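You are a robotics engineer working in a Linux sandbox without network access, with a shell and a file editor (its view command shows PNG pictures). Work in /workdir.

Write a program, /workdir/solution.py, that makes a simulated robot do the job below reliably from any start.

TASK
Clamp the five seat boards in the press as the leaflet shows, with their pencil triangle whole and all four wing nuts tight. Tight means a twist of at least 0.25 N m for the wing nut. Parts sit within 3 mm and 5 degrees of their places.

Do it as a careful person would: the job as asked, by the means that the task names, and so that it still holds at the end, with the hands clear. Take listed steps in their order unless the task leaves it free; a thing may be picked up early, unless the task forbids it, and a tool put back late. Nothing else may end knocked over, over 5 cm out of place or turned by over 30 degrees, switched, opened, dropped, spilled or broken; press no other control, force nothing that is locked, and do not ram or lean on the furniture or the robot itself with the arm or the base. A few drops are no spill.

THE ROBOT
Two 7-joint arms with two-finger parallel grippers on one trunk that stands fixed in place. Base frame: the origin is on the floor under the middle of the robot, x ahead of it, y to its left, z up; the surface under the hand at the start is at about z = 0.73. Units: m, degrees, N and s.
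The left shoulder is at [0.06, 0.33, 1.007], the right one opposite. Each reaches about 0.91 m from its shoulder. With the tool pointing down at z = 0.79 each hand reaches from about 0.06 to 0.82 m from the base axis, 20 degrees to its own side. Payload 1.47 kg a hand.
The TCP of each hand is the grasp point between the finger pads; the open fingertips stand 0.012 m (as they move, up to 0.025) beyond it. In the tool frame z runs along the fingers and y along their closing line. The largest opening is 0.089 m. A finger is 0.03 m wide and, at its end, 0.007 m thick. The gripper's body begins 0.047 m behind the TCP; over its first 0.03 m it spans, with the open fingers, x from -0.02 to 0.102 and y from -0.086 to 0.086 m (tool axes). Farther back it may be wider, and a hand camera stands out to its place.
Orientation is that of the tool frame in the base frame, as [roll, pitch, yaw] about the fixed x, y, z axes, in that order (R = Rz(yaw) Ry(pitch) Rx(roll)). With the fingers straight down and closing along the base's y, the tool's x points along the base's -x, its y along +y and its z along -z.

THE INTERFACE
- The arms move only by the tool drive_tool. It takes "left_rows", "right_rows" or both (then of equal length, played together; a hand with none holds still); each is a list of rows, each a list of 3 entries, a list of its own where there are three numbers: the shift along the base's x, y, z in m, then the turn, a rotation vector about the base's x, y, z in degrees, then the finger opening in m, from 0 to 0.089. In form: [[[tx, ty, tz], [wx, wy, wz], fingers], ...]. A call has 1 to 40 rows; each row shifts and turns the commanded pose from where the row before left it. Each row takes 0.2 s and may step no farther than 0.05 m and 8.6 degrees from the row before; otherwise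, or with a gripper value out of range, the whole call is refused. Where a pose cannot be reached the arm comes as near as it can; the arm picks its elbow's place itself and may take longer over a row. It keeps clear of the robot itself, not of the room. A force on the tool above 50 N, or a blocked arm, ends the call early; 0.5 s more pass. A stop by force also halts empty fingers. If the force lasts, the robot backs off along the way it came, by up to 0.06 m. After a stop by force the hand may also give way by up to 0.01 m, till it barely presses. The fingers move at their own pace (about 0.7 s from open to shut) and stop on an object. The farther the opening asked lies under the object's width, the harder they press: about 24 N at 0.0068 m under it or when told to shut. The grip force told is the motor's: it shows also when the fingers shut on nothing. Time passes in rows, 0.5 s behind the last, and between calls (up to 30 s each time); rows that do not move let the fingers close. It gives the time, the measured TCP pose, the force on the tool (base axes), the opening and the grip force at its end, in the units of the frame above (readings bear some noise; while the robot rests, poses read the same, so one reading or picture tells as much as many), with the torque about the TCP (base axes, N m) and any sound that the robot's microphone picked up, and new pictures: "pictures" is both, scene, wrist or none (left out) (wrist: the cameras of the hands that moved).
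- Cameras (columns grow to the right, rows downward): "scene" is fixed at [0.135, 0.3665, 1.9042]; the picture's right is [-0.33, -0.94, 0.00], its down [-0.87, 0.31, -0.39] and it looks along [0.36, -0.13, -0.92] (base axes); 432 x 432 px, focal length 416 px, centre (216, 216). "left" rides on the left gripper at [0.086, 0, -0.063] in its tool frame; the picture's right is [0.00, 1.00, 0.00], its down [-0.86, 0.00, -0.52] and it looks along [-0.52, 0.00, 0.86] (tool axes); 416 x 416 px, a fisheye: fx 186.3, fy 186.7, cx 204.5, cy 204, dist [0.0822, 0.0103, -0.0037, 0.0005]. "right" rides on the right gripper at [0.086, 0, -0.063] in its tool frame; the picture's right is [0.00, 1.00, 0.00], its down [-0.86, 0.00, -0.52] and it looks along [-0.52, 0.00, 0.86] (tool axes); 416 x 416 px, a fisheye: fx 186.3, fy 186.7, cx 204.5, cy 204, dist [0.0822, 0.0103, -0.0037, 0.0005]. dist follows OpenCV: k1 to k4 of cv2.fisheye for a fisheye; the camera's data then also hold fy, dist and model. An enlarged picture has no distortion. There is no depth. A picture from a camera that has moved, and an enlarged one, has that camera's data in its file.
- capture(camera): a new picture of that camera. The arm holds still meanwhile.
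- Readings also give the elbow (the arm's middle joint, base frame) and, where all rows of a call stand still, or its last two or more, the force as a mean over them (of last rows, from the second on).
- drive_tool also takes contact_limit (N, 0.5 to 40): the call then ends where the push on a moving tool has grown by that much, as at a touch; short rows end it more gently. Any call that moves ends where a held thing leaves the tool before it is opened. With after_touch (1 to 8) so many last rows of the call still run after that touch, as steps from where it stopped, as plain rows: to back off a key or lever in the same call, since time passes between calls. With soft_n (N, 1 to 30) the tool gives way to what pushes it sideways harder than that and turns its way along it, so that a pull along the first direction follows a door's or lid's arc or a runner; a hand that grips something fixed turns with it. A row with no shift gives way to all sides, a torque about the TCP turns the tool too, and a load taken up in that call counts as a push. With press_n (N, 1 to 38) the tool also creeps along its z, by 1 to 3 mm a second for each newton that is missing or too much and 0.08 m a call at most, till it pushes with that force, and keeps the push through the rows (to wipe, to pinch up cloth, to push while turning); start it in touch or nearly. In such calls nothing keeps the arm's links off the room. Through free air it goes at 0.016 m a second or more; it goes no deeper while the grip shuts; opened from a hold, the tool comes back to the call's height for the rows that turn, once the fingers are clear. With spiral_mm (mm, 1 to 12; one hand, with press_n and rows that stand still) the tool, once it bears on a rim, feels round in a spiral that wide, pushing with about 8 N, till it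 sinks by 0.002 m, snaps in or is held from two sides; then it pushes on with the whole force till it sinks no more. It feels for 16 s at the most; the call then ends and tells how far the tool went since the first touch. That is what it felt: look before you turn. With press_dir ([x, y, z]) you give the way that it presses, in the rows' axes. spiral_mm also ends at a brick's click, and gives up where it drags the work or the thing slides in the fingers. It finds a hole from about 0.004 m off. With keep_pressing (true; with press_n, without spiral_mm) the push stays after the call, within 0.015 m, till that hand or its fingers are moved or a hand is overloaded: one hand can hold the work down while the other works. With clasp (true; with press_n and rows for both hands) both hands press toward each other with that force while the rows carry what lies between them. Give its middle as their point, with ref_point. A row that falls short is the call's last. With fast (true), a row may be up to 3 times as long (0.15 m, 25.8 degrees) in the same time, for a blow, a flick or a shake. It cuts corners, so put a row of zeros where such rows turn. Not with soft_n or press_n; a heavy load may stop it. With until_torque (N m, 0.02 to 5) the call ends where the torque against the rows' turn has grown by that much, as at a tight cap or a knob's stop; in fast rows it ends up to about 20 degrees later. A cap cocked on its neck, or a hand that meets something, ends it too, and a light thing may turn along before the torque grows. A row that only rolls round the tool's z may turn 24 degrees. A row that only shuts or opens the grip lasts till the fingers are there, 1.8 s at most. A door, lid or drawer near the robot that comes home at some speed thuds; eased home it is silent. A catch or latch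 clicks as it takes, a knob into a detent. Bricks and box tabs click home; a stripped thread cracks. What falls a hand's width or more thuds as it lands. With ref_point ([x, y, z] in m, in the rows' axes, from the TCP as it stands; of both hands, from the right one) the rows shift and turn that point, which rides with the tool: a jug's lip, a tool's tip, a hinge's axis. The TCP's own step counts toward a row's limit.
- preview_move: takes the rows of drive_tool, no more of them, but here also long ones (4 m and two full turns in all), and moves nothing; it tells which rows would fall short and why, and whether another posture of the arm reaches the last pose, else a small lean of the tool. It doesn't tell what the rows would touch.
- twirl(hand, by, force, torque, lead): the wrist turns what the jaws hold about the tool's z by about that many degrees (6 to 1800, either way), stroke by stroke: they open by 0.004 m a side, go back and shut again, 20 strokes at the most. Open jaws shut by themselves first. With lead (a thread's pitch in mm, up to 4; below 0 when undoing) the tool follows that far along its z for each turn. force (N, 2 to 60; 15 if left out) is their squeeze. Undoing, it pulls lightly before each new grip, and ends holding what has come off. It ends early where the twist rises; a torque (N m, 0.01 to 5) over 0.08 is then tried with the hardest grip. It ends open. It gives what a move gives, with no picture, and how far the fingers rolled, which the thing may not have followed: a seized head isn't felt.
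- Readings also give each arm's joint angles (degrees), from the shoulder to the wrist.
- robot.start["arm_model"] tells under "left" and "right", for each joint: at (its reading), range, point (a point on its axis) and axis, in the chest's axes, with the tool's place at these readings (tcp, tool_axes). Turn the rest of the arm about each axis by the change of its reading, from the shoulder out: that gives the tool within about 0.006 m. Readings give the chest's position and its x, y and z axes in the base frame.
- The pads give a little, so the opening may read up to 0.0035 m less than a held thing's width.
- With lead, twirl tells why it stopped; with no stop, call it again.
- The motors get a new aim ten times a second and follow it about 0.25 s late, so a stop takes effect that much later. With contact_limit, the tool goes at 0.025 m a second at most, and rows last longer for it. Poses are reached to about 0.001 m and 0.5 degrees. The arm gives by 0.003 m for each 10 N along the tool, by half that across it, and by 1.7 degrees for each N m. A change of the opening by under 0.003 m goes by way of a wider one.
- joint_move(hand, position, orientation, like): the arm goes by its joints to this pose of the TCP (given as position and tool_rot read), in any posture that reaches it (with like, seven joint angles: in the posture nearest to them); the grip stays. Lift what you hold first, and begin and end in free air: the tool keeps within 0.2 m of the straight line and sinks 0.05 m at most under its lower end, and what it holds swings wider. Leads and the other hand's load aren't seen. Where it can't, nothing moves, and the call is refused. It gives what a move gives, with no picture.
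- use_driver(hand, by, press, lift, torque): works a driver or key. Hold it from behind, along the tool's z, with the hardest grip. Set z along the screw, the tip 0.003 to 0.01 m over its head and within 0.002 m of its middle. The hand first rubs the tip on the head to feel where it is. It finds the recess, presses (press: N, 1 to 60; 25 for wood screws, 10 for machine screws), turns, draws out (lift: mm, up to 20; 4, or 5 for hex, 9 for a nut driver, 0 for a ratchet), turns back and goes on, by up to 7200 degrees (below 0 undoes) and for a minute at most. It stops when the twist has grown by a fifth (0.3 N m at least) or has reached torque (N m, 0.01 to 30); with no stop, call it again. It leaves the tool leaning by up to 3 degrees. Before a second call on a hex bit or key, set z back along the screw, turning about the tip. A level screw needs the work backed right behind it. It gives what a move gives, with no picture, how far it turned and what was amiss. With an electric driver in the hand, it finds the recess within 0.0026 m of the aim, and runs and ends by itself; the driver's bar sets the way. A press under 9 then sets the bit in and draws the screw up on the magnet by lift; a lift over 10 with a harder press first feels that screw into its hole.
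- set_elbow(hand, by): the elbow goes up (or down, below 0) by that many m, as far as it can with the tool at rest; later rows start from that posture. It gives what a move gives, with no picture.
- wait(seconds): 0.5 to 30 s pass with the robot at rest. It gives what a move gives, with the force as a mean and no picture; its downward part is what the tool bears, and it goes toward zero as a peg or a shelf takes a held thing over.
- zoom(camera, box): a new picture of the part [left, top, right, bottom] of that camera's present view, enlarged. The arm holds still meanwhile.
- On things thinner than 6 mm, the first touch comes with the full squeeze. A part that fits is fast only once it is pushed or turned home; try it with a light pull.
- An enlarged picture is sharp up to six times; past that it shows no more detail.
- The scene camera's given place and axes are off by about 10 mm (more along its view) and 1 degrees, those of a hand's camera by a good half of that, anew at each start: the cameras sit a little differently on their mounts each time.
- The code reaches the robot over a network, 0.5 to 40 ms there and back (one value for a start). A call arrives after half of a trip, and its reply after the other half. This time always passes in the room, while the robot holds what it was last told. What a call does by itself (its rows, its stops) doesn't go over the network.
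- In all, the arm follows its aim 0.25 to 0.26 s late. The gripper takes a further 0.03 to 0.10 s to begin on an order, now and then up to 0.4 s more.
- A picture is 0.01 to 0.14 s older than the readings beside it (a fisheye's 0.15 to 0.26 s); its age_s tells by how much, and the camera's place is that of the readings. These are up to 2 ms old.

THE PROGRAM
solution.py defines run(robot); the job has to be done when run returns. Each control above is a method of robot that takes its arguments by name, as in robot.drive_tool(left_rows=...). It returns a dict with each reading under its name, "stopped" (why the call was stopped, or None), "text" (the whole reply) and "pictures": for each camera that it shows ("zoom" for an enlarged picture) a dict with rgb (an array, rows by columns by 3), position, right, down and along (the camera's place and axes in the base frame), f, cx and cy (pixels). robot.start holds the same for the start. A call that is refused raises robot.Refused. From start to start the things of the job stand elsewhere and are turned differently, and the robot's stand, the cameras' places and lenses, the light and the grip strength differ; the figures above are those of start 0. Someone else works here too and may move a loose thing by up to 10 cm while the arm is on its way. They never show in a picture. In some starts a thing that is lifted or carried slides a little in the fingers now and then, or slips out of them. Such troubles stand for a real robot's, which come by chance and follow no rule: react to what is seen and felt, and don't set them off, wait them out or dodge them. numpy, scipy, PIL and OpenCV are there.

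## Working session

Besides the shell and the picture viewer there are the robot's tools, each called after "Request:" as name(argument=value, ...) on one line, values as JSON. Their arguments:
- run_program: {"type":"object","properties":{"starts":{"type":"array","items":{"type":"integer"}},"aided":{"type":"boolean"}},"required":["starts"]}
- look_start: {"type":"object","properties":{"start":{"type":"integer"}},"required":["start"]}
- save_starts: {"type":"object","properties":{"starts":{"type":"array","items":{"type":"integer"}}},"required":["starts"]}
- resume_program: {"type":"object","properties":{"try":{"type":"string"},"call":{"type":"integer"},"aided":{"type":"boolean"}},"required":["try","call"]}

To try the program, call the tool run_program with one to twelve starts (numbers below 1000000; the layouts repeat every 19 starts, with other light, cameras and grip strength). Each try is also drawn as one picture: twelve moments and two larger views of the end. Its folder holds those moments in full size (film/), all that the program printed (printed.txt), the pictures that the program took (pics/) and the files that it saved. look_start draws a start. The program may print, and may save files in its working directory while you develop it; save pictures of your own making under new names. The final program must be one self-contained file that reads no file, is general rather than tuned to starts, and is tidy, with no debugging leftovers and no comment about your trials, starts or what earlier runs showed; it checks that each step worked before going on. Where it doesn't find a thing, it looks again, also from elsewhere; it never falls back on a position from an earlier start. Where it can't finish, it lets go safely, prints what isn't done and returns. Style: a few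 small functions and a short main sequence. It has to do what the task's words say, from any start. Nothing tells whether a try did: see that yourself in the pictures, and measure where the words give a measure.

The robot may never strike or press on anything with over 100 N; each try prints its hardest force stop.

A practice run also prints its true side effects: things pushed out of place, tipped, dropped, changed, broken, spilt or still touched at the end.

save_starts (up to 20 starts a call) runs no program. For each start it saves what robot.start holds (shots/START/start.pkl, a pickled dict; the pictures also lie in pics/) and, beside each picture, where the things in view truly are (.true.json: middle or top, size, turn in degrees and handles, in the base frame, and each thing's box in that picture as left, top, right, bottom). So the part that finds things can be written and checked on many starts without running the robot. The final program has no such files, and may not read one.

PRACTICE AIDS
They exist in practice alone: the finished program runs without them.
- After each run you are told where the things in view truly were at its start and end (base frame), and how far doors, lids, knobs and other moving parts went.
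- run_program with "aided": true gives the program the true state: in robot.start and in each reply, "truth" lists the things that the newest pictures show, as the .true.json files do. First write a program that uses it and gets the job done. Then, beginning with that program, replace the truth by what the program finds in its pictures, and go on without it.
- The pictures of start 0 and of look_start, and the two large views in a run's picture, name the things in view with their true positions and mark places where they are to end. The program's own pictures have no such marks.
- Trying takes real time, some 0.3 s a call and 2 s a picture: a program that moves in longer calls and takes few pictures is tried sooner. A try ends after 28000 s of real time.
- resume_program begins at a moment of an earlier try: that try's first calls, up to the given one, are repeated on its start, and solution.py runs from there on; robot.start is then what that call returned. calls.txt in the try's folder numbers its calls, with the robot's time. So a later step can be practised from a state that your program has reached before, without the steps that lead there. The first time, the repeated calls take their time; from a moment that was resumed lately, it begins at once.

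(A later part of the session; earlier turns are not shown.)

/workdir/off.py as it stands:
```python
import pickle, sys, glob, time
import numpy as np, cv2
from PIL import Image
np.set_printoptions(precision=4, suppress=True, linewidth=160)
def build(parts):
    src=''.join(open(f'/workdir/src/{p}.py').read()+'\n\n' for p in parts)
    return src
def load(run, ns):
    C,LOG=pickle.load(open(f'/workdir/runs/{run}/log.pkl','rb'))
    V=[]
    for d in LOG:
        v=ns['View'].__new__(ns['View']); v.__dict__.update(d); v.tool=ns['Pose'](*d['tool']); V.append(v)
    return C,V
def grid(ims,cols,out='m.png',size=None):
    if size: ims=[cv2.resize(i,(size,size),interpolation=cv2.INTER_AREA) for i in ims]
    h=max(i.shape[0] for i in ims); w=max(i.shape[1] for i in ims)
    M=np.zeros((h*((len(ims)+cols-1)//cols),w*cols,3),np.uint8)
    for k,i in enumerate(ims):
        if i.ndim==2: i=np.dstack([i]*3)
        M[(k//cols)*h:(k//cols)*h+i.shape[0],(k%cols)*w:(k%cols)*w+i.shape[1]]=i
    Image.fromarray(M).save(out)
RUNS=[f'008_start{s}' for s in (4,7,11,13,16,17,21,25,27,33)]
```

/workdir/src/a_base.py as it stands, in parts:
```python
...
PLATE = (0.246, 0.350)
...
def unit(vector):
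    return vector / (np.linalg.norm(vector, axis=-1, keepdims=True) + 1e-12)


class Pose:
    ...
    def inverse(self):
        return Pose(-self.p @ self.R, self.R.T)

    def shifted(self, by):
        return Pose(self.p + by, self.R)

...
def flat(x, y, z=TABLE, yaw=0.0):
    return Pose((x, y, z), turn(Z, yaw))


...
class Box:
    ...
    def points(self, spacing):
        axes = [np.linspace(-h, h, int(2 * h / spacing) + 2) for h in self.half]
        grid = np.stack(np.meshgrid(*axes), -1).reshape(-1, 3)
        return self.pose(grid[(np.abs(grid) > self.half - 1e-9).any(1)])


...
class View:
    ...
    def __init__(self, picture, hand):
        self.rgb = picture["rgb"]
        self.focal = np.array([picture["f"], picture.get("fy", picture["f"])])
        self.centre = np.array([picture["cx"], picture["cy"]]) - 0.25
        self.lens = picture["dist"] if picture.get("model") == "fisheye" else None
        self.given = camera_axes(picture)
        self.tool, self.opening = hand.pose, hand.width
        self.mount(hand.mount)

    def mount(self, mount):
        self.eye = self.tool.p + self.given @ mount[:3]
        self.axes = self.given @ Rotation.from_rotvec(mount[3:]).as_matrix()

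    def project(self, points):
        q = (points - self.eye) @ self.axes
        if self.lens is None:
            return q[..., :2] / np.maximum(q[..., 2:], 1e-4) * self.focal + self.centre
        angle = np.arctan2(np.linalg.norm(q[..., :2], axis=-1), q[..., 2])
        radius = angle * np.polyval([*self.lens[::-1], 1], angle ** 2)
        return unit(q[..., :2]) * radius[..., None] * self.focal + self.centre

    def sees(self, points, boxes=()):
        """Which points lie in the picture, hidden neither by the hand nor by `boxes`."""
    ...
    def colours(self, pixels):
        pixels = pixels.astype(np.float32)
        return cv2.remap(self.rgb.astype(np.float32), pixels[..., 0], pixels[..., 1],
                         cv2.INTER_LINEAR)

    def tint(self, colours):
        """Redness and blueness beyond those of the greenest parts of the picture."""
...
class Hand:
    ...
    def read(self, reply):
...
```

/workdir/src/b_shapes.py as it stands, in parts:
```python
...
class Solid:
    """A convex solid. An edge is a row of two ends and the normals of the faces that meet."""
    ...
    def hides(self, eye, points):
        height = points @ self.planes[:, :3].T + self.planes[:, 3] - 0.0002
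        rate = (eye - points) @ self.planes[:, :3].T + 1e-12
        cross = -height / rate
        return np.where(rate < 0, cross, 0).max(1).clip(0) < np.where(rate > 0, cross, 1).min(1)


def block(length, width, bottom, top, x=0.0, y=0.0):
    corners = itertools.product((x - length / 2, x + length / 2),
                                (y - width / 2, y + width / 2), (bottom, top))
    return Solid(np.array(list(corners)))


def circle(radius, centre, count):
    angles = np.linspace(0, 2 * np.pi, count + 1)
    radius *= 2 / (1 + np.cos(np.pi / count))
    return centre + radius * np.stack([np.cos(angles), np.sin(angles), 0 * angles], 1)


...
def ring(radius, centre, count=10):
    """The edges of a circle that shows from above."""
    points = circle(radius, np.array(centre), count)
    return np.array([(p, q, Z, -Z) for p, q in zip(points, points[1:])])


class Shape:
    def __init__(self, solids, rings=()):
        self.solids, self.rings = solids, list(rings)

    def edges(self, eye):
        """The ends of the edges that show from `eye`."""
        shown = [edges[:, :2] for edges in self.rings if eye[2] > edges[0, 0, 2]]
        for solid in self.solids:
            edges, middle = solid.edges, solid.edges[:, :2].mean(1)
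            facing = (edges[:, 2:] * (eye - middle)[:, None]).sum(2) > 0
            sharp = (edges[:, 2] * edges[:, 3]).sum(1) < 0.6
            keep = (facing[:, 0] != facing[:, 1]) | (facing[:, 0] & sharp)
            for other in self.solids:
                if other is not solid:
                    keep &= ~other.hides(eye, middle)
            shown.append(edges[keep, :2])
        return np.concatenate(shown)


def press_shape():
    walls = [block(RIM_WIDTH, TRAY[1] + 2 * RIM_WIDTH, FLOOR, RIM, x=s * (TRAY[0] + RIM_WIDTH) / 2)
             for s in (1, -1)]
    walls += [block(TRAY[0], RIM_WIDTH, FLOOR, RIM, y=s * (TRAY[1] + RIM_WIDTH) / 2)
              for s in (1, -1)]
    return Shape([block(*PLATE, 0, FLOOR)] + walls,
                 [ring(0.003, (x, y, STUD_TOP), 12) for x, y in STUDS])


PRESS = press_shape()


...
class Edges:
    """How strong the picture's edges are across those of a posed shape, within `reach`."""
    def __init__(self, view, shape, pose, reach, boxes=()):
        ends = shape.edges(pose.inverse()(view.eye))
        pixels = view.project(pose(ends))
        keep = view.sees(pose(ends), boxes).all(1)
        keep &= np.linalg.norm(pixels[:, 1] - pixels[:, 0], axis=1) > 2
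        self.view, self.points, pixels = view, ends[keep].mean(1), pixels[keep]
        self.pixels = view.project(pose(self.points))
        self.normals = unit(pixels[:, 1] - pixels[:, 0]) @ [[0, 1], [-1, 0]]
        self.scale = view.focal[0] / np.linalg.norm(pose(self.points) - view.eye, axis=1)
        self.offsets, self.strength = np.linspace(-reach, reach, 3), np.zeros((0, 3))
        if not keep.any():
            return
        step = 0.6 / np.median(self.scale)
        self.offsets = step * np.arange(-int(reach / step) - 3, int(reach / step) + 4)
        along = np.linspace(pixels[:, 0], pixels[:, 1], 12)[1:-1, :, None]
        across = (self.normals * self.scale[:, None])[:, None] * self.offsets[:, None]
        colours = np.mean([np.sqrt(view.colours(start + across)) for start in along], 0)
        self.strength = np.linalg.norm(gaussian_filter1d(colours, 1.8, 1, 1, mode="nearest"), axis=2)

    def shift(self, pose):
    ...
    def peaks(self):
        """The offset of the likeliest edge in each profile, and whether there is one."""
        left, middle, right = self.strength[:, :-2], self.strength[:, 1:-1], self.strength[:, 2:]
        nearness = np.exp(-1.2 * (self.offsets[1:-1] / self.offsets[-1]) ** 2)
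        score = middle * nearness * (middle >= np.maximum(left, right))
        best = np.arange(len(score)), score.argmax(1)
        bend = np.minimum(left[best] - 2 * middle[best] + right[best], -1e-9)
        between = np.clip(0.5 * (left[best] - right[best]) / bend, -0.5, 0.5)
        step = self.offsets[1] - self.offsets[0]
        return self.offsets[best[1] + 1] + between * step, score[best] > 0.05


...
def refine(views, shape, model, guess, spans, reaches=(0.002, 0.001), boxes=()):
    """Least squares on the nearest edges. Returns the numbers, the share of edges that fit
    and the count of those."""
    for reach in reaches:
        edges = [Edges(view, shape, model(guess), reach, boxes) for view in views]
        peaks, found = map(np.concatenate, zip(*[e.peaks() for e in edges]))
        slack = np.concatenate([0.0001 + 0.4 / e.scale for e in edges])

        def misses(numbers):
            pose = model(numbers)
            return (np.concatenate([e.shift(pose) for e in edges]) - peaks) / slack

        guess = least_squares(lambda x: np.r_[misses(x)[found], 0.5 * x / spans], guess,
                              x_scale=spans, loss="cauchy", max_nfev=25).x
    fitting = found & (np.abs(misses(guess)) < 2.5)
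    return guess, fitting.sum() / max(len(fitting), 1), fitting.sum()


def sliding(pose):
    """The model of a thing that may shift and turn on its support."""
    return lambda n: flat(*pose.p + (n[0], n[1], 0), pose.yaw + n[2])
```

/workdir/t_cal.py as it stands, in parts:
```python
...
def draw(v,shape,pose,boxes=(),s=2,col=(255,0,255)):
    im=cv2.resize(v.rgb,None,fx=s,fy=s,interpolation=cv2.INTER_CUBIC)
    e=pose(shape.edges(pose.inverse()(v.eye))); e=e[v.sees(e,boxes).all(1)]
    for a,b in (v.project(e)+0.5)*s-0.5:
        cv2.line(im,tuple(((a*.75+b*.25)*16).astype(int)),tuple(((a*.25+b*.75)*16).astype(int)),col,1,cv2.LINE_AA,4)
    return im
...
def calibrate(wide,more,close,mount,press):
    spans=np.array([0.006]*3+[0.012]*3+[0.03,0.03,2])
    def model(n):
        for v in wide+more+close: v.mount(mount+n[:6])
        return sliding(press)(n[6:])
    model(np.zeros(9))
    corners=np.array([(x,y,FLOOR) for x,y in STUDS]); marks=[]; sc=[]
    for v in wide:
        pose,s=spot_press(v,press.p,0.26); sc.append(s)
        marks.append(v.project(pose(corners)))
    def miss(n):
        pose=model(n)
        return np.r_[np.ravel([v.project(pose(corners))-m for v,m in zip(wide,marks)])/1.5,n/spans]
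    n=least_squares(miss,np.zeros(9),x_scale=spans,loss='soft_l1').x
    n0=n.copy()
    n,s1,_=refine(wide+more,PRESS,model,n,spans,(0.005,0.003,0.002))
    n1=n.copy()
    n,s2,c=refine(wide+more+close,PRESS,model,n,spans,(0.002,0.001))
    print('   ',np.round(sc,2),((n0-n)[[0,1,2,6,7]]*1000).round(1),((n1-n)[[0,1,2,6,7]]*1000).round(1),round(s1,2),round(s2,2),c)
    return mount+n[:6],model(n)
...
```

View /workdir/m.png

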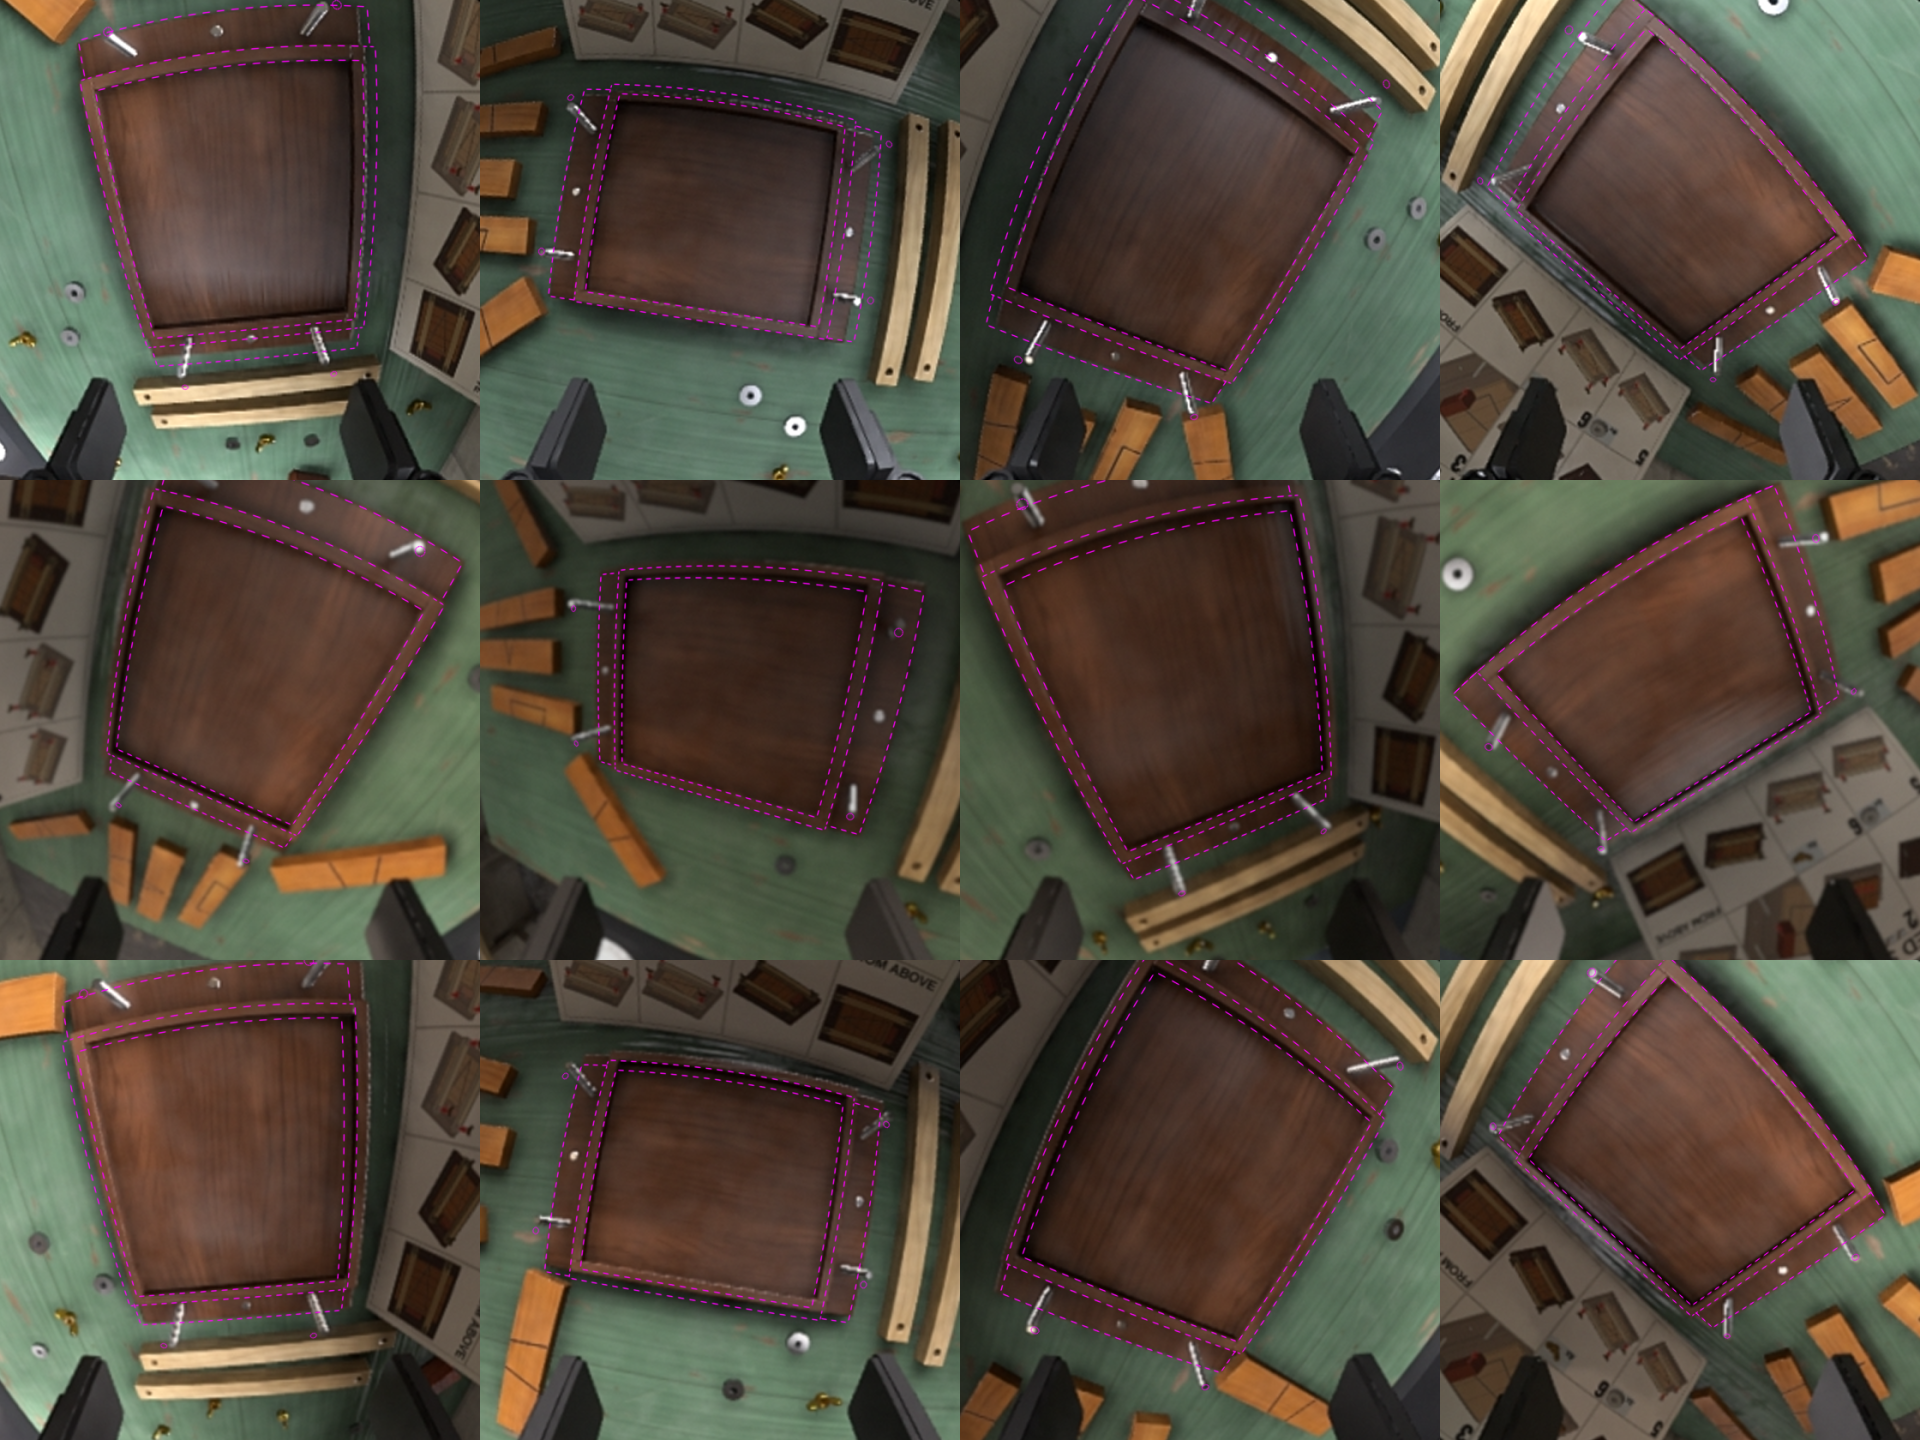

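```bash
cd /workdir && python - <<'EOF'
s=open('src/b_shapes.py').read()
a=s.index("class Shape:"); b=s.index("def press_shape")
s=s[:a]+'''class Shape:
    """Solids and circles. A shape with a tint is an outline: it shows by its colour alone."""

    def __init__(self, solids, rings=(), tint=None):
        self.solids, self.rings, self.tint = solids, list(rings), tint

    def edges(self, eye):
        """The ends of the edges that show from `eye`, running clockwise round each solid."""
        shown = [edges[:, :2] for edges in self.rings if eye[2] > edges[0, 0, 2]]
        for solid in self.solids:
            ends, normals = solid.edges[:, :2], solid.edges[:, 2:]
            middle = ends.mean(1)
            facing = (normals * (eye - middle)[:, None]).sum(2) > 0
            keep = facing[:, 0] != facing[:, 1]
            if self.tint is None:
                keep |= facing[:, 0] & ((normals[:, 0] * normals[:, 1]).sum(1) < 0.6)
            for other in self.solids:
                if other is not solid:
                    keep &= ~other.hides(eye, middle)
            outward = np.cross(ends[:, 1] - ends[:, 0], middle - eye)
            clockwise = (outward * normals.sum(1)).sum(1) > 0
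            shown.append(np.where(clockwise[:, None, None], ends, ends[:, ::-1])[keep])
        return np.concatenate(shown)


'''+s[b:]
s=s.replace("PRESS = press_shape()","PRESS = press_shape()\nPRESS_OUTLINE = Shape([block(*PLATE, 0, 0.026)], tint=(1.0, 0.0))")
s=s.replace("@ [[0, 1], [-1, 0]]","@ [[0, -1], [1, 0]]")
s=s.replace('''        colours = np.mean([np.sqrt(view.colours(start + across)) for start in along], 0)
        self.strength = np.linalg.norm(gaussian_filter1d(colours, 1.8, 1, 1, mode="nearest"), axis=2)
''','''        colours = np.mean([view.colours(start + across) for start in along], 0)
        if shape.tint is None:
            slope = gaussian_filter1d(np.sqrt(colours), 1.8, 1, 1, mode="nearest")
            self.strength = np.linalg.norm(slope, axis=2)
        else:
            slope = gaussian_filter1d(view.tint(colours) @ shape.tint, 2.2, 1, 1, mode="nearest")
            self.strength = np.maximum(-10 * slope, 0)
''')
open('src/b_shapes.py','w').write(s)
s=open('t_cal.py').read()
a=s.index("    model(np.zeros(9))"); b=s.index("    n1=n.copy()")
s=s[:a]+'''    n,s0,_=refine(wide+more,PRESS_OUTLINE,model,np.zeros(9),spans,(0.025,0.015,0.008))
    n0=n.copy(); sc=s0
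    n,s1,_=refine(wide+more,PRESS,model,n,spans,(0.003,0.002))
'''+s[b:]
s=s.replace("spans=np.array([0.006]*3+[0.012]*3+[0.03,0.03,2])","spans=np.array([0.006,0.006,0.01]+[0.012]*3+[0.03,0.03,2])")
open('t_cal.py','w').write(s)
EOF
python t_cal.py
```

```text
    0.62 [-9.2  2.9  3.8 -0.3 -4.5] [-0.5  0.   0.1  0.4 -0.2] 0.89 0.83 1868
008_start4 left [  0.3  -1.8 -11.6 -11.8  -3.2   2. ] [645.2   46.52] -0.14 0.8
    0.61 [ 3.8 -2.1 -2.8 -4.2  0.9] [ 0.  -3.1 -0.9 -0.2 -0. ] 0.73 0.68 1323
008_start4 right [-1.3  5.5  2.9  8.1  5.3  2. ] [644.64  44.31] 0.17 1.0
    0.73 [ 4.3  1.9 -5.9 -5.6  0. ] [-0.1  1.2  0.6  0.2 -0.2] 0.86 0.88 1979
008_start7 left [ 5.5  5.4 -1.7 -9.3  1.2  6.9] [645.03 146.89] -0.03 0.9
    0.58 [-4.1 -4.1  4.5 -0.2 -4.8] [-2.2 -1.   0.6  0.2 -3. ] 0.68 0.69 1335
008_start7 right [ 6.2 -0.3  1.1 10.1 -6.7 -4.7] [646.17 145.57] 0.12 1.1
    0.51 [-1.5  7.1  0.9 -0.3  0.3] [ 0.   0.6  0.5  0.5 -0.2] 0.89 0.82 1845
008_start11 left [ 3.4 -6.9  4.2  1.2  0.9 -5.1] [645.7   46.42] -0.06 0.9
    0.49 [ 1.8 -2.3 -0.2  0.8 -0.7] [-0.   0.4  0.4  0.6 -0.4] 0.93 0.81 1598
008_start11 right [ 0.6  4.9  2.6 -1.1  7.5 -2.3] [646.4   46.33] -0.08 0.8
    0.5 [-6.2 -2.5  2.7 -0.7  3.9] [-0.   1.2  0.7  0.2 -0.3] 0.91 0.87 1991
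008_start13 left [-0.   0.4 -7.  -5.7  3.9  1. ] [645.02 146.34] -0.09 0.8
    0.52 [ 4.8 -4.6  0.3  1.   1. ] [ 1.2  1.6  0.3  0.3 -0. ] 0.69 0.65 1239
008_start13 right [-1.6  2.6  4.3  6.3  5.7 -6. ] [644.72 145.26] -0.17 0.9
    0.68 [ 3.  -1.5 -6.4 -5.5 -0.4] [-0.8  0.7 -2.  -0.7  0.9] 0.73 0.73 1621
008_start16 left [-4.6 -0.5  5.5  8.5  3.2  6.5] [644.56  47.36] -0.26 0.8
    0.53 [-11.7  -1.1  -0.7  -2.2   1.3] [ 0.5  0.6  0.1  0.3 -0.3] 0.92 0.82 1635
008_start16 right [  4.3  -2.1 -11.1   4.9  -8.   -6.5] [645.53  46.81] -0.07 0.8
    0.65 [-10.1   4.8   5.6  -0.1  -5.2] [-0.6 -0.2  0.4  0.1 -0.5] 0.88 0.81 1833
008_start17 left [ -1.5  -3.5 -14.9   5.6   2.6  12. ] [645.59  47.24] -0.06 0.8
    0.57 [10.9  4.8  4.1  0.6 -0.4] [ 0.8 -0.5 -0.5  0.5 -0.2] 0.88 0.82 1586
008_start17 right [ 0.5  1.4 -2.  -7.6 -1.7  2.8] [645.5   47.06] -0.12 0.8
    0.62 [-1.3 -5.7  1.3 -0.3  5.9] [ 2.4 -3.5 -0.2 -0.   2.3] 0.73 0.81 1817
008_start21 left [ 3.8 -0.8 -3.6  2.  -4.7  7.9] [645.74  47.22] -0.06 0.9
    0.58 [ 9.4 -0.6  1.1  0.3 -0.8] [ 0.9 -0.6  0.   0.1 -0.1] 0.92 0.83 1647
008_start21 right [  8.2  -7.8  -6.6   3.3 -11.5  -8.6] [645.5   46.26] 0.04 0.6
    0.54 [-4.5  1.3  1.2 -1.2 -2.6] [-0.3 -0.4  0.   0.   0. ] 0.9 0.84 1938
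008_start25 left [ 1.7 -5.8 -2.5  2.6  8.2 -5.3] [645.32 196.92] 0.21 0.6
    0.69 [-6.7  1.5 -4.2 -4.5 -1.2] [ 0.9  0.4  0.3  0.1 -0.1] 0.94 0.84 1633
008_start25 right [-4.   0.3 -1.8 -4.9 -5.4  5. ] [645.72 196.87] -0.16 0.7
    0.7 [ 1.8  2.7 -5.  -3.7 -0.4] [ 0.6 -0.2 -0.3 -0.   0.1] 0.94 0.87 1965
008_start27 left [ 0.6  1.3 -2.8  5.8 -4.5 -3.4] [695.01 146.85] 0.03 0.7
    0.61 [-2.7 -0.2 -3.6 -2.5 -0.7] [ 0.8 -0.6 -0.4 -0.  -0. ] 0.91 0.79 1447
008_start27 right [  9.5  -2.2   6.7 -14.2  14.1   6.4] [694.61 146.87] -0.05 0.9
    0.53 [-5.7  0.6  2.2 -1.5 -3.3] [ 0.4 -0.1 -0.2  0.5 -0. ] 0.86 0.82 1874
008_start33 left [  2.1  -5.   -3.1  -0.6 -14.3   2. ] [645.39 147.49] 0.1 0.7
    0.57 [-3.3 -3.8 -3.3 -2.9 -0.6] [ 1.8  1.  -0.3  0.2  0.2] 0.88 0.8 1565
008_start33 right [-5.5 -1.7  3.2  4.3  2.8  7.8] [644.97 147.36] 0.0 0.8
```

```bash
cd /workdir && python - <<'EOF'
s=open('src/b_shapes.py').read()
s=s.replace("slack = np.concatenate([0.0001 + 0.4 / e.scale for e in edges])","slack = np.concatenate([reach / 7 + 0.4 / e.scale for e in edges])")
s=s.replace("score[best] > 0.05","score[best] > self.faint")
s=s.replace("        self.offsets, self.strength = np.linspace","        self.faint = 0.05 if shape.tint is None else 0.15\n        self.offsets, self.strength = np.linspace")
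s=s.replace("PRESS_OUTLINE = Shape([block(*PLATE, 0, 0.026)], tint=(1.0, 0.0))","PRESS_OUTLINE = Shape([Solid(np.vstack([solid.edges[:, 0] for solid in PRESS.solids]))], tint=(1, 0))")
open('src/b_shapes.py','w').write(s)
s=open('t_cal.py').read()
s=s.replace("(0.025,0.015,0.008)","(0.03,0.02,0.012,0.008)").replace("(0.003,0.002))","(0.004,0.003,0.002))")
open('t_cal.py','w').write(s)
EOF
python t_cal.py
```

```text
    0.96 [ 0.  -0.1 -0.2 -0.9 -0.2] [ 0.3 -0.2 -0.2  0.4 -0.1] 0.94 0.86 1923
008_start4 left [  0.4  -1.8 -11.6 -11.9  -3.4   2. ] [645.18  46.52] -0.14 0.6
    0.97 [ 0.9 -1.8 -0.9 -1.2  0.1] [ 0.1  1.   0.3  0.1 -0.3] 0.93 0.78 1507
008_start4 right [ 3.2  2.9  6.8  6.7 -8.2  0.9] [645.98  46.55] -0.23 0.6
    0.95 [ 0.4 -0.5  0.3 -0.5 -0.4] [ 0.2 -0.   0.5  0.4 -0.2] 0.96 0.9 2032
008_start7 left [ 5.5  5.4 -1.7 -9.2  1.2  6.9] [645.04 146.89] -0.03 0.6
    0.93 [ 0.5 -0.2  0.9 -0.4 -0. ] [1.7 1.6 0.5 0.6 0.2] 0.94 0.87 1676
008_start7 right [ 5.4 -0.2 -0.2  8.2 -7.  -4.4] [645.33 147.25] 0.07 0.6
    0.97 [ 0.   0.   0.3 -0.5  0.1] [ 0.1  0.5  0.4  0.5 -0.2] 0.94 0.85 1911
008_start11 left [ 3.4 -6.9  4.2  1.3  1.1 -5. ] [645.7   46.41] -0.06 0.6
    0.97 [ 1.5  1.8  0.4 -0.7  0.1] [-0.   0.5  0.5  0.6 -0.4] 0.96 0.83 1642
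008_start11 right [ 0.6  4.8  2.6 -1.3  7.4 -2.3] [646.43  46.33] -0.08 0.6
    0.95 [-0.6  0.4  0.1 -0.9 -0.2] [ 0.1  1.3  0.7  0.2 -0.3] 0.95 0.89 2038
008_start13 left [-0.   0.4 -7.  -5.6  4.   1.1] [645.02 146.33] -0.09 0.6
    0.94 [-0.1 -0.7  0.3 -0.7 -0.3] [ 1.   1.3  0.4  0.4 -0.4] 0.94 0.85 1631
008_start13 right [ -3.3  -5.1   7.7  -1.3   0.5 -12.8] [645.73 146.58] -0.16 0.6
    0.93 [ 0.4 -0.2 -0.  -1.   0.2] [ 0.3 -0.5 -0.1  0.5 -0. ] 0.95 0.85 1882
008_start16 left [-4.3 -1.6  6.7  6.1  3.7  3.6] [645.21  46.51] -0.07 0.7
    0.94 [ 2.5 -0.4 -0.1 -0.8  0.1] [ 1.   0.9  0.3  0.5 -0.3] 0.96 0.86 1698
008_start16 right [  4.3  -2.2 -11.2   4.7  -7.9  -6.6] [645.51  46.8 ] -0.06 0.6
    0.97 [-0.5  0.2  0.6 -0.5 -0.3] [ 0.9 -0.6 -0.2  0.2 -0.3] 0.93 0.85 1916
008_start17 left [ -1.3  -3.5 -14.9   5.5   2.2  11.8] [645.5  47.3] -0.04 0.7
    0.96 [ 2.1  0.5  0.6 -0.4  0. ] [ 0.6 -0.4 -0.5  0.5 -0.2] 0.93 0.85 1644
008_start17 right [ 0.5  1.3 -2.1 -7.7 -1.7  2.8] [645.51  47.04] -0.12 0.6
    0.97 [ 0.8 -0.9 -0.6 -0.4  0.1] [ 0.9 -0.5  0.3 -0.1 -0.1] 0.95 0.86 1932
008_start21 left [ 3.3 -0.6 -4.1  2.2 -4.6  8.9] [645.83  46.82] -0.07 0.6
    0.96 [ 1.3  0.4 -0.5 -0.2  0.1] [ 0.7 -0.5  0.   0.1 -0.2] 0.95 0.85 1702
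008_start21 right [  8.2  -7.7  -6.6   3.4 -11.6  -8.8] [645.5   46.26] 0.04 0.5
    0.97 [-0.5 -0.1 -0.1 -0.4 -0. ] [-0.  -0.2  0.   0.   0.1] 0.95 0.87 1991
008_start25 left [ 1.7 -5.9 -2.5  2.6  8.3 -5.2] [645.32 196.92] 0.21 0.6
    0.98 [ 0.5 -0.1  0.6 -0.5  0.1] [ 1.2  0.3  0.4  0.2 -0.1] 0.97 0.86 1676
008_start25 right [-4.   0.4 -1.7 -4.7 -5.4  5. ] [645.72 196.87] -0.16 0.6
    0.98 [-0.3  1.1  0.2 -0.2 -0.3] [ 0.6 -0.1 -0.2 -0.   0.1] 0.98 0.89 2013
008_start27 left [ 0.6  1.3 -2.8  5.8 -4.4 -3.4] [695.02 146.86] 0.03 0.6
    0.98 [ 0.1 -0.4 -0.5 -0.2 -0.3] [ 0.9 -0.6 -0.3  0.  -0.1] 0.96 0.82 1509
008_start27 right [  9.4  -2.3   6.7 -14.   14.2   6.3] [694.69 146.98] -0.02 0.6
    0.97 [-1.  -1.1 -0.  -0.8 -0.4] [ 0.4 -0.1 -0.2  0.5  0.1] 0.94 0.85 1951
008_start33 left [  2.   -5.   -3.1  -0.7 -14.1   1.9] [645.46 147.49] 0.12 0.6
    0.95 [-0.3 -1.6 -0.7 -1.5  0.1] [ 2.2  1.  -0.1  0.2  0.1] 0.93 0.83 1613
008_start33 right [-5.4 -1.7  3.2  4.5  2.5  7.7] [644.99 147.36] -0.01 0.6
```

```bash
cd /workdir && cat > t3.py <<'EOF'
from t_cal import *
cal=pickle.load(open('cal.pkl','rb'))
for r in RUNS[:7]:
  C,V=load(r,globals())
  for h in ('left','right'):
    m,p,yaw=cal[r][h]; press=flat(*p,yaw)
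    W=[v for v in V if v.hand==h and v.tag in('cal','survey','press')]; S=[v for v in V if v.hand==h and v.tag=='stud']
    f0=[v.focal.copy() for v in W+S]; c0=[v.centre.copy() for v in W+S]
    def model(n):
        for v,f,c in zip(W+S,f0,c0):
            v.mount(m+n[:6])
            if v.lens is not None: v.focal=f*(1+n[9]); v.centre=c+n[11:13]
            else: v.focal=f*(1+n[10])
        return sliding(press)(n[6:9]).shifted(n[13]*Z)
    spans=np.array([0.006,0.006,0.01]+[0.012]*3+[0.03,0.03,2,0.02,0.02,2,2,0.005])
    n,s,c=refine(W+S,PRESS,model,np.zeros(14),spans,(0.002,0.001,0.001))
    print(r,h,(n[:6]*1000).round(1),(model(n).p*1000).round(2),round(model(n).yaw,2),(n[9:11]*100).round(2),n[11:13].round(2),round(s,2))
EOF
python t3.py
```

```text
008_start4 left [ 0.2  0.  -0.8  0.3 -0.  -1.2] [645.12  46.51 729.97] -0.07 [0.23 0.35] [-0.12 -0.25] 0.87
008_start4 right [-1.1 -3.2  3.6 -1.9  1.2  0.8] [646.23  46.59 725.79] -0.36 [-0.15 -0.14] [-0.25 -0.33] 0.84
008_start7 left [ 0.1  0.2 -0.1  0.7  0.1 -1.1] [645.02 146.87 730.19] 0.02 [0.13 0.  ] [-0.1  -0.26] 0.9
008_start7 right [ 0.2  1.4 -2.   1.7 -1.6  1.1] [644.95 146.92 731.9 ] -0.02 [0.1  0.35] [-0.23 -0.35] 0.89
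008_start11 left [ 0.6  0.4  0.2  2.1 -1.6 -1.6] [645.62  46.25 730.01] 0.02 [-0.04  0.17] [-0.29 -0.46] 0.87
008_start11 right [-0.1  0.3  0.1  0.5  0.1  0.1] [646.33  46.31 730.15] -0.1 [-0.07 -0.11] [-0.08 -0.06] 0.85
008_start13 left [ 0.1  0.9 -1.4  1.2 -0.1 -0.6] [644.8  146.27 731.24] -0.06 [0.18 0.13] [-0.1  -0.28] 0.9
008_start13 right [-0.5 -1.1  1.   0.4  0.6  1.4] [646.01 146.84 728.12] -0.21 [-0.04  0.31] [-0.22 -0.35] 0.86
008_start16 left [ 0.1  0.3 -1.5 -0.6 -0.2 -1. ] [645.04  46.58 731.29] -0.02 [0.16 0.13] [-0.18 -0.31] 0.86
008_start16 right [ 0.3  0.1 -0.9  2.  -1.3  1.6] [645.55  46.84 729.13] -0.17 [0.39 0.76] [-0.1  -0.42] 0.88
008_start17 left [-0.1 -0.  -2.1 -0.5  0.  -0.3] [645.34  47.31 729.9 ] -0.06 [0.56 0.79] [-0.22 -0.  ] 0.85
008_start17 right [-0.3  1.6 -1.2  2.3 -0.1  0. ] [645.23  46.82 732.  ] -0.12 [-0.27 -0.11] [-0.41 -0.3 ] 0.87
008_start21 left [ 0.1  0.5 -1.6  1.3 -0.7 -1.8] [645.84  46.91 730.49] -0.01 [0.41 0.49] [-0.56 -0.18] 0.88
008_start21 right [ 0.4 -0.3  0.2  1.1 -1.4  0.3] [645.67  46.33 728.74] -0.03 [0.26 0.36] [-0.2  -0.22] 0.86
```

```bash
cd /workdir && sed -i 's/picture\["cy"\]\]) - 0.25/picture["cy"]]) - 0.5/' src/a_base.py && sed -i "s/v.tool=ns\['Pose'\](\*d\['tool'\]); V.append(v)/v.tool=ns['Pose'](*d['tool']); V.append(v)\n        if run.startswith('008'): v.centre=v.centre-0.25/" off.py && python t_cal.py > /dev/null && cat > t4.py <<'EOF'
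from t_cal import *
cal=pickle.load(open('cal.pkl','rb'))
acc={}; tints={}
for r in RUNS:
  C,V=load(r,globals())
  for v in V:
    if v.tag!='part': continue
    v.mount(cal[r][v.hand][0]); t=v.thing; n=t['name']; c=t['centre']; S=t['size']
    yaw=t['yaw']+(90 if S[1]>S[0] else 0); L,W=max(S[:2]),min(S[:2])
    pose=flat(c[0],c[1],yaw=yaw)
    g=np.stack(np.meshgrid(np.linspace(-.4,.4,15)*L,np.linspace(-.3,.3,7)*W,S[2]),-1)[:,:,0]
    if n=='wing nut': g=circle(0.007,0.008*Z,20)[None]
    if n=='thick washer': g=circle(0.009,0.008*Z,20)[None]
    tints.setdefault(n,[]).append(np.median(v.tint(v.colours(v.project(pose(g)))),(0,1)))
    if n=='seat board':
        sh=Shape([block(L,W,0,0.02)])
        k,s,cnt=refine([v],sh,sliding(pose),np.zeros(3),np.array([0.01,0.01,5]))
        pose=sliding(pose)(k)
        g=np.stack(np.meshgrid(np.arange(-240,241)*0.0005,np.arange(60,-61,-1)*0.0005,0.02),-1)[:,:,0]
        if v.sees(pose(g[::20,::20])).all(): 
            im=v.colours(v.project(pose(g))); acc.setdefault(W,[]).append(im/np.median(im[40:80,40:440,0])*200)
for n,t in tints.items(): print(n,np.percentile(t,[0,10,50,90,100],axis=0).T.round(2).tolist())
ims=[np.median(acc[w],0).clip(0,255).astype(np.uint8) for w in (0.048,0.036,0.052,0.04,0.044)]
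for w,im in zip((0.048,0.036,0.052,0.04,0.044),ims):
    d=np.clip(150-im[...,0].astype(float),0,None)
    out=[]
    for y in (-12,0,12):
        row=d[60-2*y]; xs=(np.arange(481)-240)*0.5
        out.append([round((row*xs)[m].sum()/(row[m].sum()+1e-9),1) for m in ((xs<0)&(xs>-100),(xs>0)&(xs<100))])
    col=d[:,230:250].mean(1); ys=(60-np.arange(121))*0.5; m=abs(ys)<w*500-2
    print(w,len(acc[w]),np.array(out).tolist(),(col*ys)[m].sum()/(col[m].sum()+1e-9))
grid([cv2.resize(i,None,fx=1.5,fy=1.5) for i in ims],1)
EOF
python t4.py
```

```text
seat board [[0.44, 0.54, 0.61, 0.67, 0.7], [-0.44, -0.43, -0.36, -0.31, -0.24]]
wedge block [[0.62, 0.63, 0.73, 0.79, 0.84], [-0.19, -0.18, -0.03, 0.01, 0.05]]
clamping bar [[0.18, 0.29, 0.31, 0.37, 0.38], [-0.1, -0.09, -0.06, -0.03, 0.08]]
thick washer [[0.1, 0.13, 0.21, 0.25, 0.31], [0.09, 0.12, 0.19, 0.23, 0.26]]
wing nut [[0.13, 0.17, 0.33, 0.47, 0.53], [-1.04, -0.9, -0.63, 0.13, 0.17]]
0.048 11 [[-7.0, 7.3], [-4.1, 4.4], [-1.3, 1.4]] 6.211705779049958
0.036 10 [[-17.5, 17.3], [-14.6, 14.4], [-11.6, 11.4]] 0.0
0.052 8 [[-28.3, 28.2], [-25.3, 25.3], [-22.4, 22.3]] 0.0
0.04 10 [[-39.6, 39.3], [-36.6, 36.3], [-33.7, 33.4]] 0.0
0.044 10 [[0.0, 0.0], [-46.6, 47.1], [-43.7, 44.1]] -4.282930631319461
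```

View /workdir/m.png

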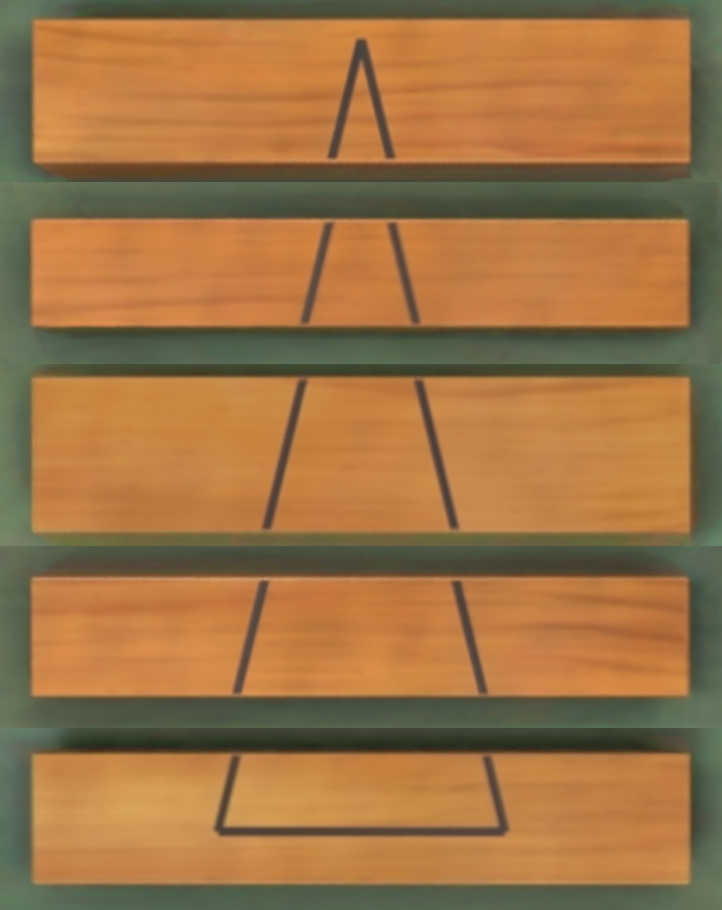

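```bash
cd /workdir && cat > t5.py <<'EOF'
from t_cal import *
cal=pickle.load(open('cal.pkl','rb'))
N=[];Wd=[]
for r in RUNS:
  C,V=load(r,globals())
  things={}
  for v in V:
    if v.tag=='survey':
        for t in v.truth: things[(t['name'],tuple(t['centre']))]=t
  for v in V:
    if v.tag not in('part','stud'): continue
    v.mount(cal[r][v.hand][0])
    for t in things.values():
        c=t['centre']; S=t['size']; pose=flat(c[0],c[1],yaw=t['yaw']+(90 if S[1]>S[0] else 0))
        if t['name'] not in('wing nut','wedge block') or not v.sees(Box(pose,[-max(S)/2,-.015,0],[max(S)/2,.015,S[2]]).points(0.1)).all(): continue
        e=pose.inverse()(v.eye); res=v.focal[0]/np.linalg.norm(e); e=unit(e)
        if t['name']=='wing nut': N.append((abs(e[1])*res,v,pose,np.sign(e[1])))
        else: Wd.append((abs(e[0])*res,v,pose,np.sign(e[0])))
N.sort(key=lambda n:-n[0]); Wd.sort(key=lambda n:-n[0]); ims=[]
def lines(im,step):
    im=im.clip(0,255).astype(np.uint8); im[::step,::3]=255; im[::3,::step]=255; return im
for s,v,pose,sg in N[:4]:
    x,z=np.meshgrid(np.arange(-200,200)/8000,np.arange(280,-120,-1)/8000)
    ims.append(lines(v.colours(v.project(pose(np.dstack([x,0*x+sg*0.002,z])))),40))
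for s,v,pose,sg in Wd[:4]:
    y,z=np.meshgrid(np.arange(-200,200)/4000,np.arange(280,-120,-1)/4000)
    ims.append(lines(v.colours(v.project(pose(np.dstack([0*y+sg*0.04,y,z])))),40))
grid(ims,4)
EOF
python t5.py
```

```text
(no output)
```

View /workdir/m.png

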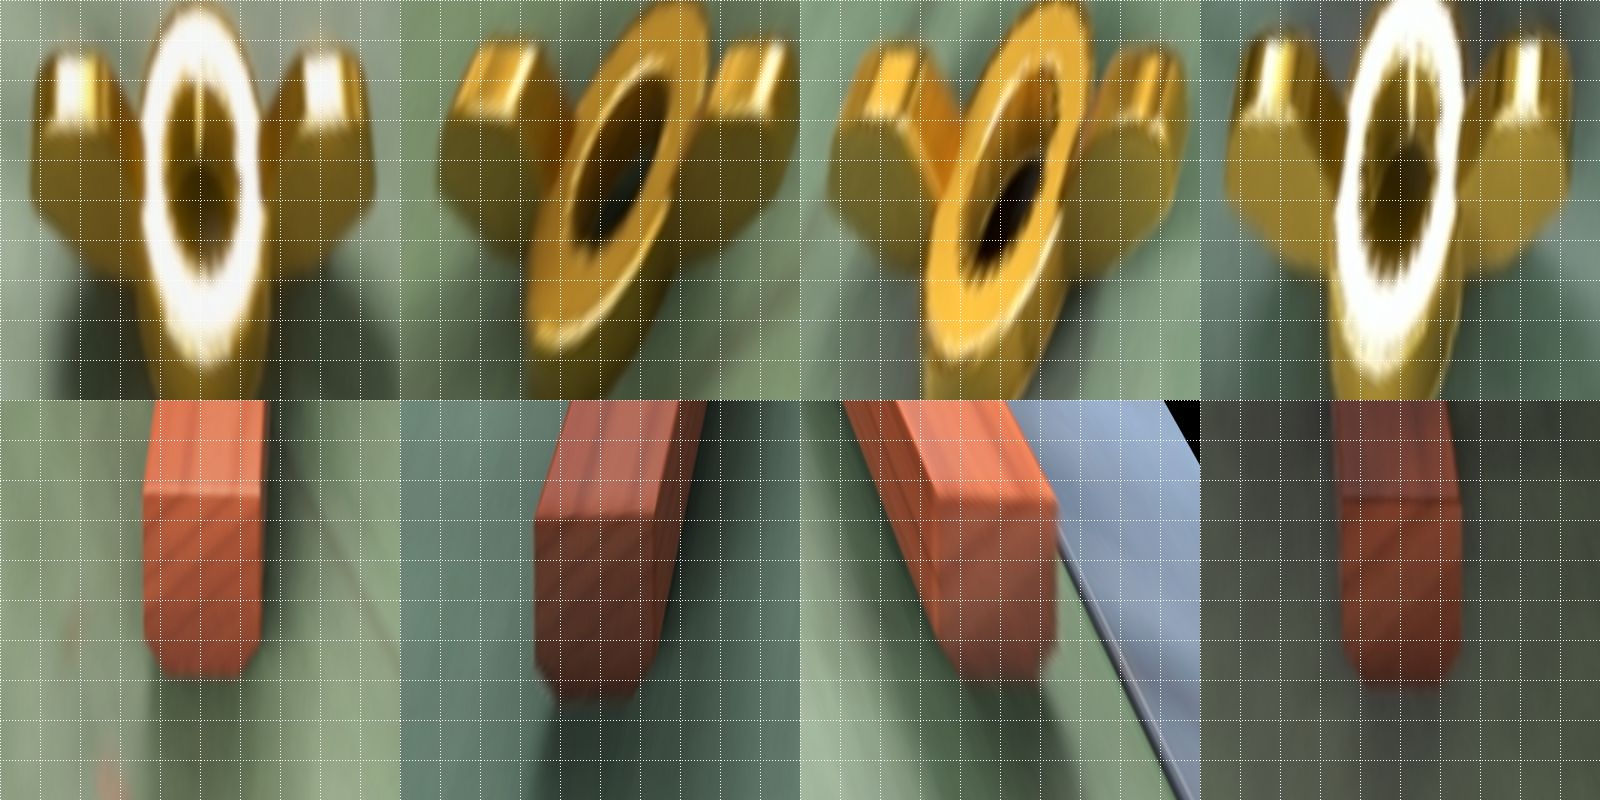

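```bash
cd /workdir && cat > t6.py <<'EOF'
from t_cal import *
cal=pickle.load(open('cal.pkl','rb'))
def prism(outline,thickness):
    return Solid(np.array([(x,y,z) for x,z in outline for y in (-thickness/2,thickness/2)]),0.004)
def nut(g):
    r0,r1,h,rh,t=g[:5]; pts=g[5:].reshape(-1,2)
    hub=Solid(np.vstack([circle(r0,0*Z,20)[1:],circle(r1,h*Z,20)[1:]]),0.004)
    return Shape([hub]+[prism(pts*(s,1),t) for s in(1,-1)],[ring(rh,(0,0,h))])
g=np.array([8.5,7.7,10,4.3,4, 6,3, 14,5, 22,13, 21.5,18.5, 18.5,22, 13.5,22, 6,9])/1000
D=[]
for r in RUNS:
  C,V=load(r,globals())
  for v in V:
    if v.tag=='part' and v.thing['name']=='wing nut':
        v.mount(cal[r][v.hand][0]); t=v.thing; c=t['centre']; S=t['size']; D.append([v,flat(c[0],c[1],yaw=t['yaw']+(90 if S[1]>S[0] else 0))])
print(len(D))
T0=[d[1] for d in D]
def total(sh):
    s=0
    for v,p in D:
        e=Edges(v,sh,p,0.0003); m=e.strength[:,len(e.offsets)//2]; s+=(m/(m+0.3)).mean()
    return s/len(D)
for it in range(3):
    sh=nut(g)
    for d in D:
        k,s,c=refine([d[0]],sh,sliding(d[1]),np.zeros(3),np.array([0.01,0.01,10]),(0.0015,0.001)); d[1]=sliding(d[1])(k)
    best=total(sh)
    for i in range(len(g)):
        for step in (0.0006,-0.0006,0.0003,-0.0003):
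            h=g.copy(); h[i]+=step; s=total(nut(h))
            if s>best: best,g=s,h
    print(best,(g*1000).round(1).tolist())
E=np.array([[*(d[1].p-t.p)[:2]*1000,d[1].yaw-t.yaw] for d,t in zip(D,T0)]); print(E.mean(0),E.std(0))
def crop(v,pose,shape,h):
    im=draw(v,shape,pose,s=3); c=(v.project(pose(0.01*Z))+.5)*3-.5; s=3*h*v.focal[0]/np.linalg.norm(v.eye-pose.p)
    M=np.array([[150/s,0,150-c[0]*150/s],[0,150/s,150-c[1]*150/s]]); return cv2.warpAffine(im,M,(300,300),flags=cv2.INTER_LINEAR)
grid([crop(v,p,nut(g),0.028) for v,p in D[::4]][:10],5)
EOF
time python t6.py
```

```text
38
0.7026451 [8.5, 8.0, 10.6, 4.3, 3.7, 6.3, 3.0, 14.0, 4.1, 21.7, 12.1, 21.2, 19.1, 18.5, 21.1, 12.9, 21.4, 6.0, 9.0]
0.71259564 [8.5, 8.0, 10.6, 4.3, 3.4, 6.3, 2.1, 14.0, 3.2, 21.4, 11.5, 20.9, 19.1, 17.9, 21.1, 12.9, 21.4, 6.0, 9.0]
0.71399873 [8.5, 8.0, 10.6, 4.3, 3.4, 6.3, 1.2, 14.0, 2.6, 21.4, 11.5, 20.9, 19.1, 17.9, 21.1, 12.6, 21.1, 6.0, 9.0]
[ 0.3838 -0.0302 -0.0065] [0.6538 0.6751 0.3341]
real	0m14.503s
user	0m14.582s
sys	0m0.120s
```

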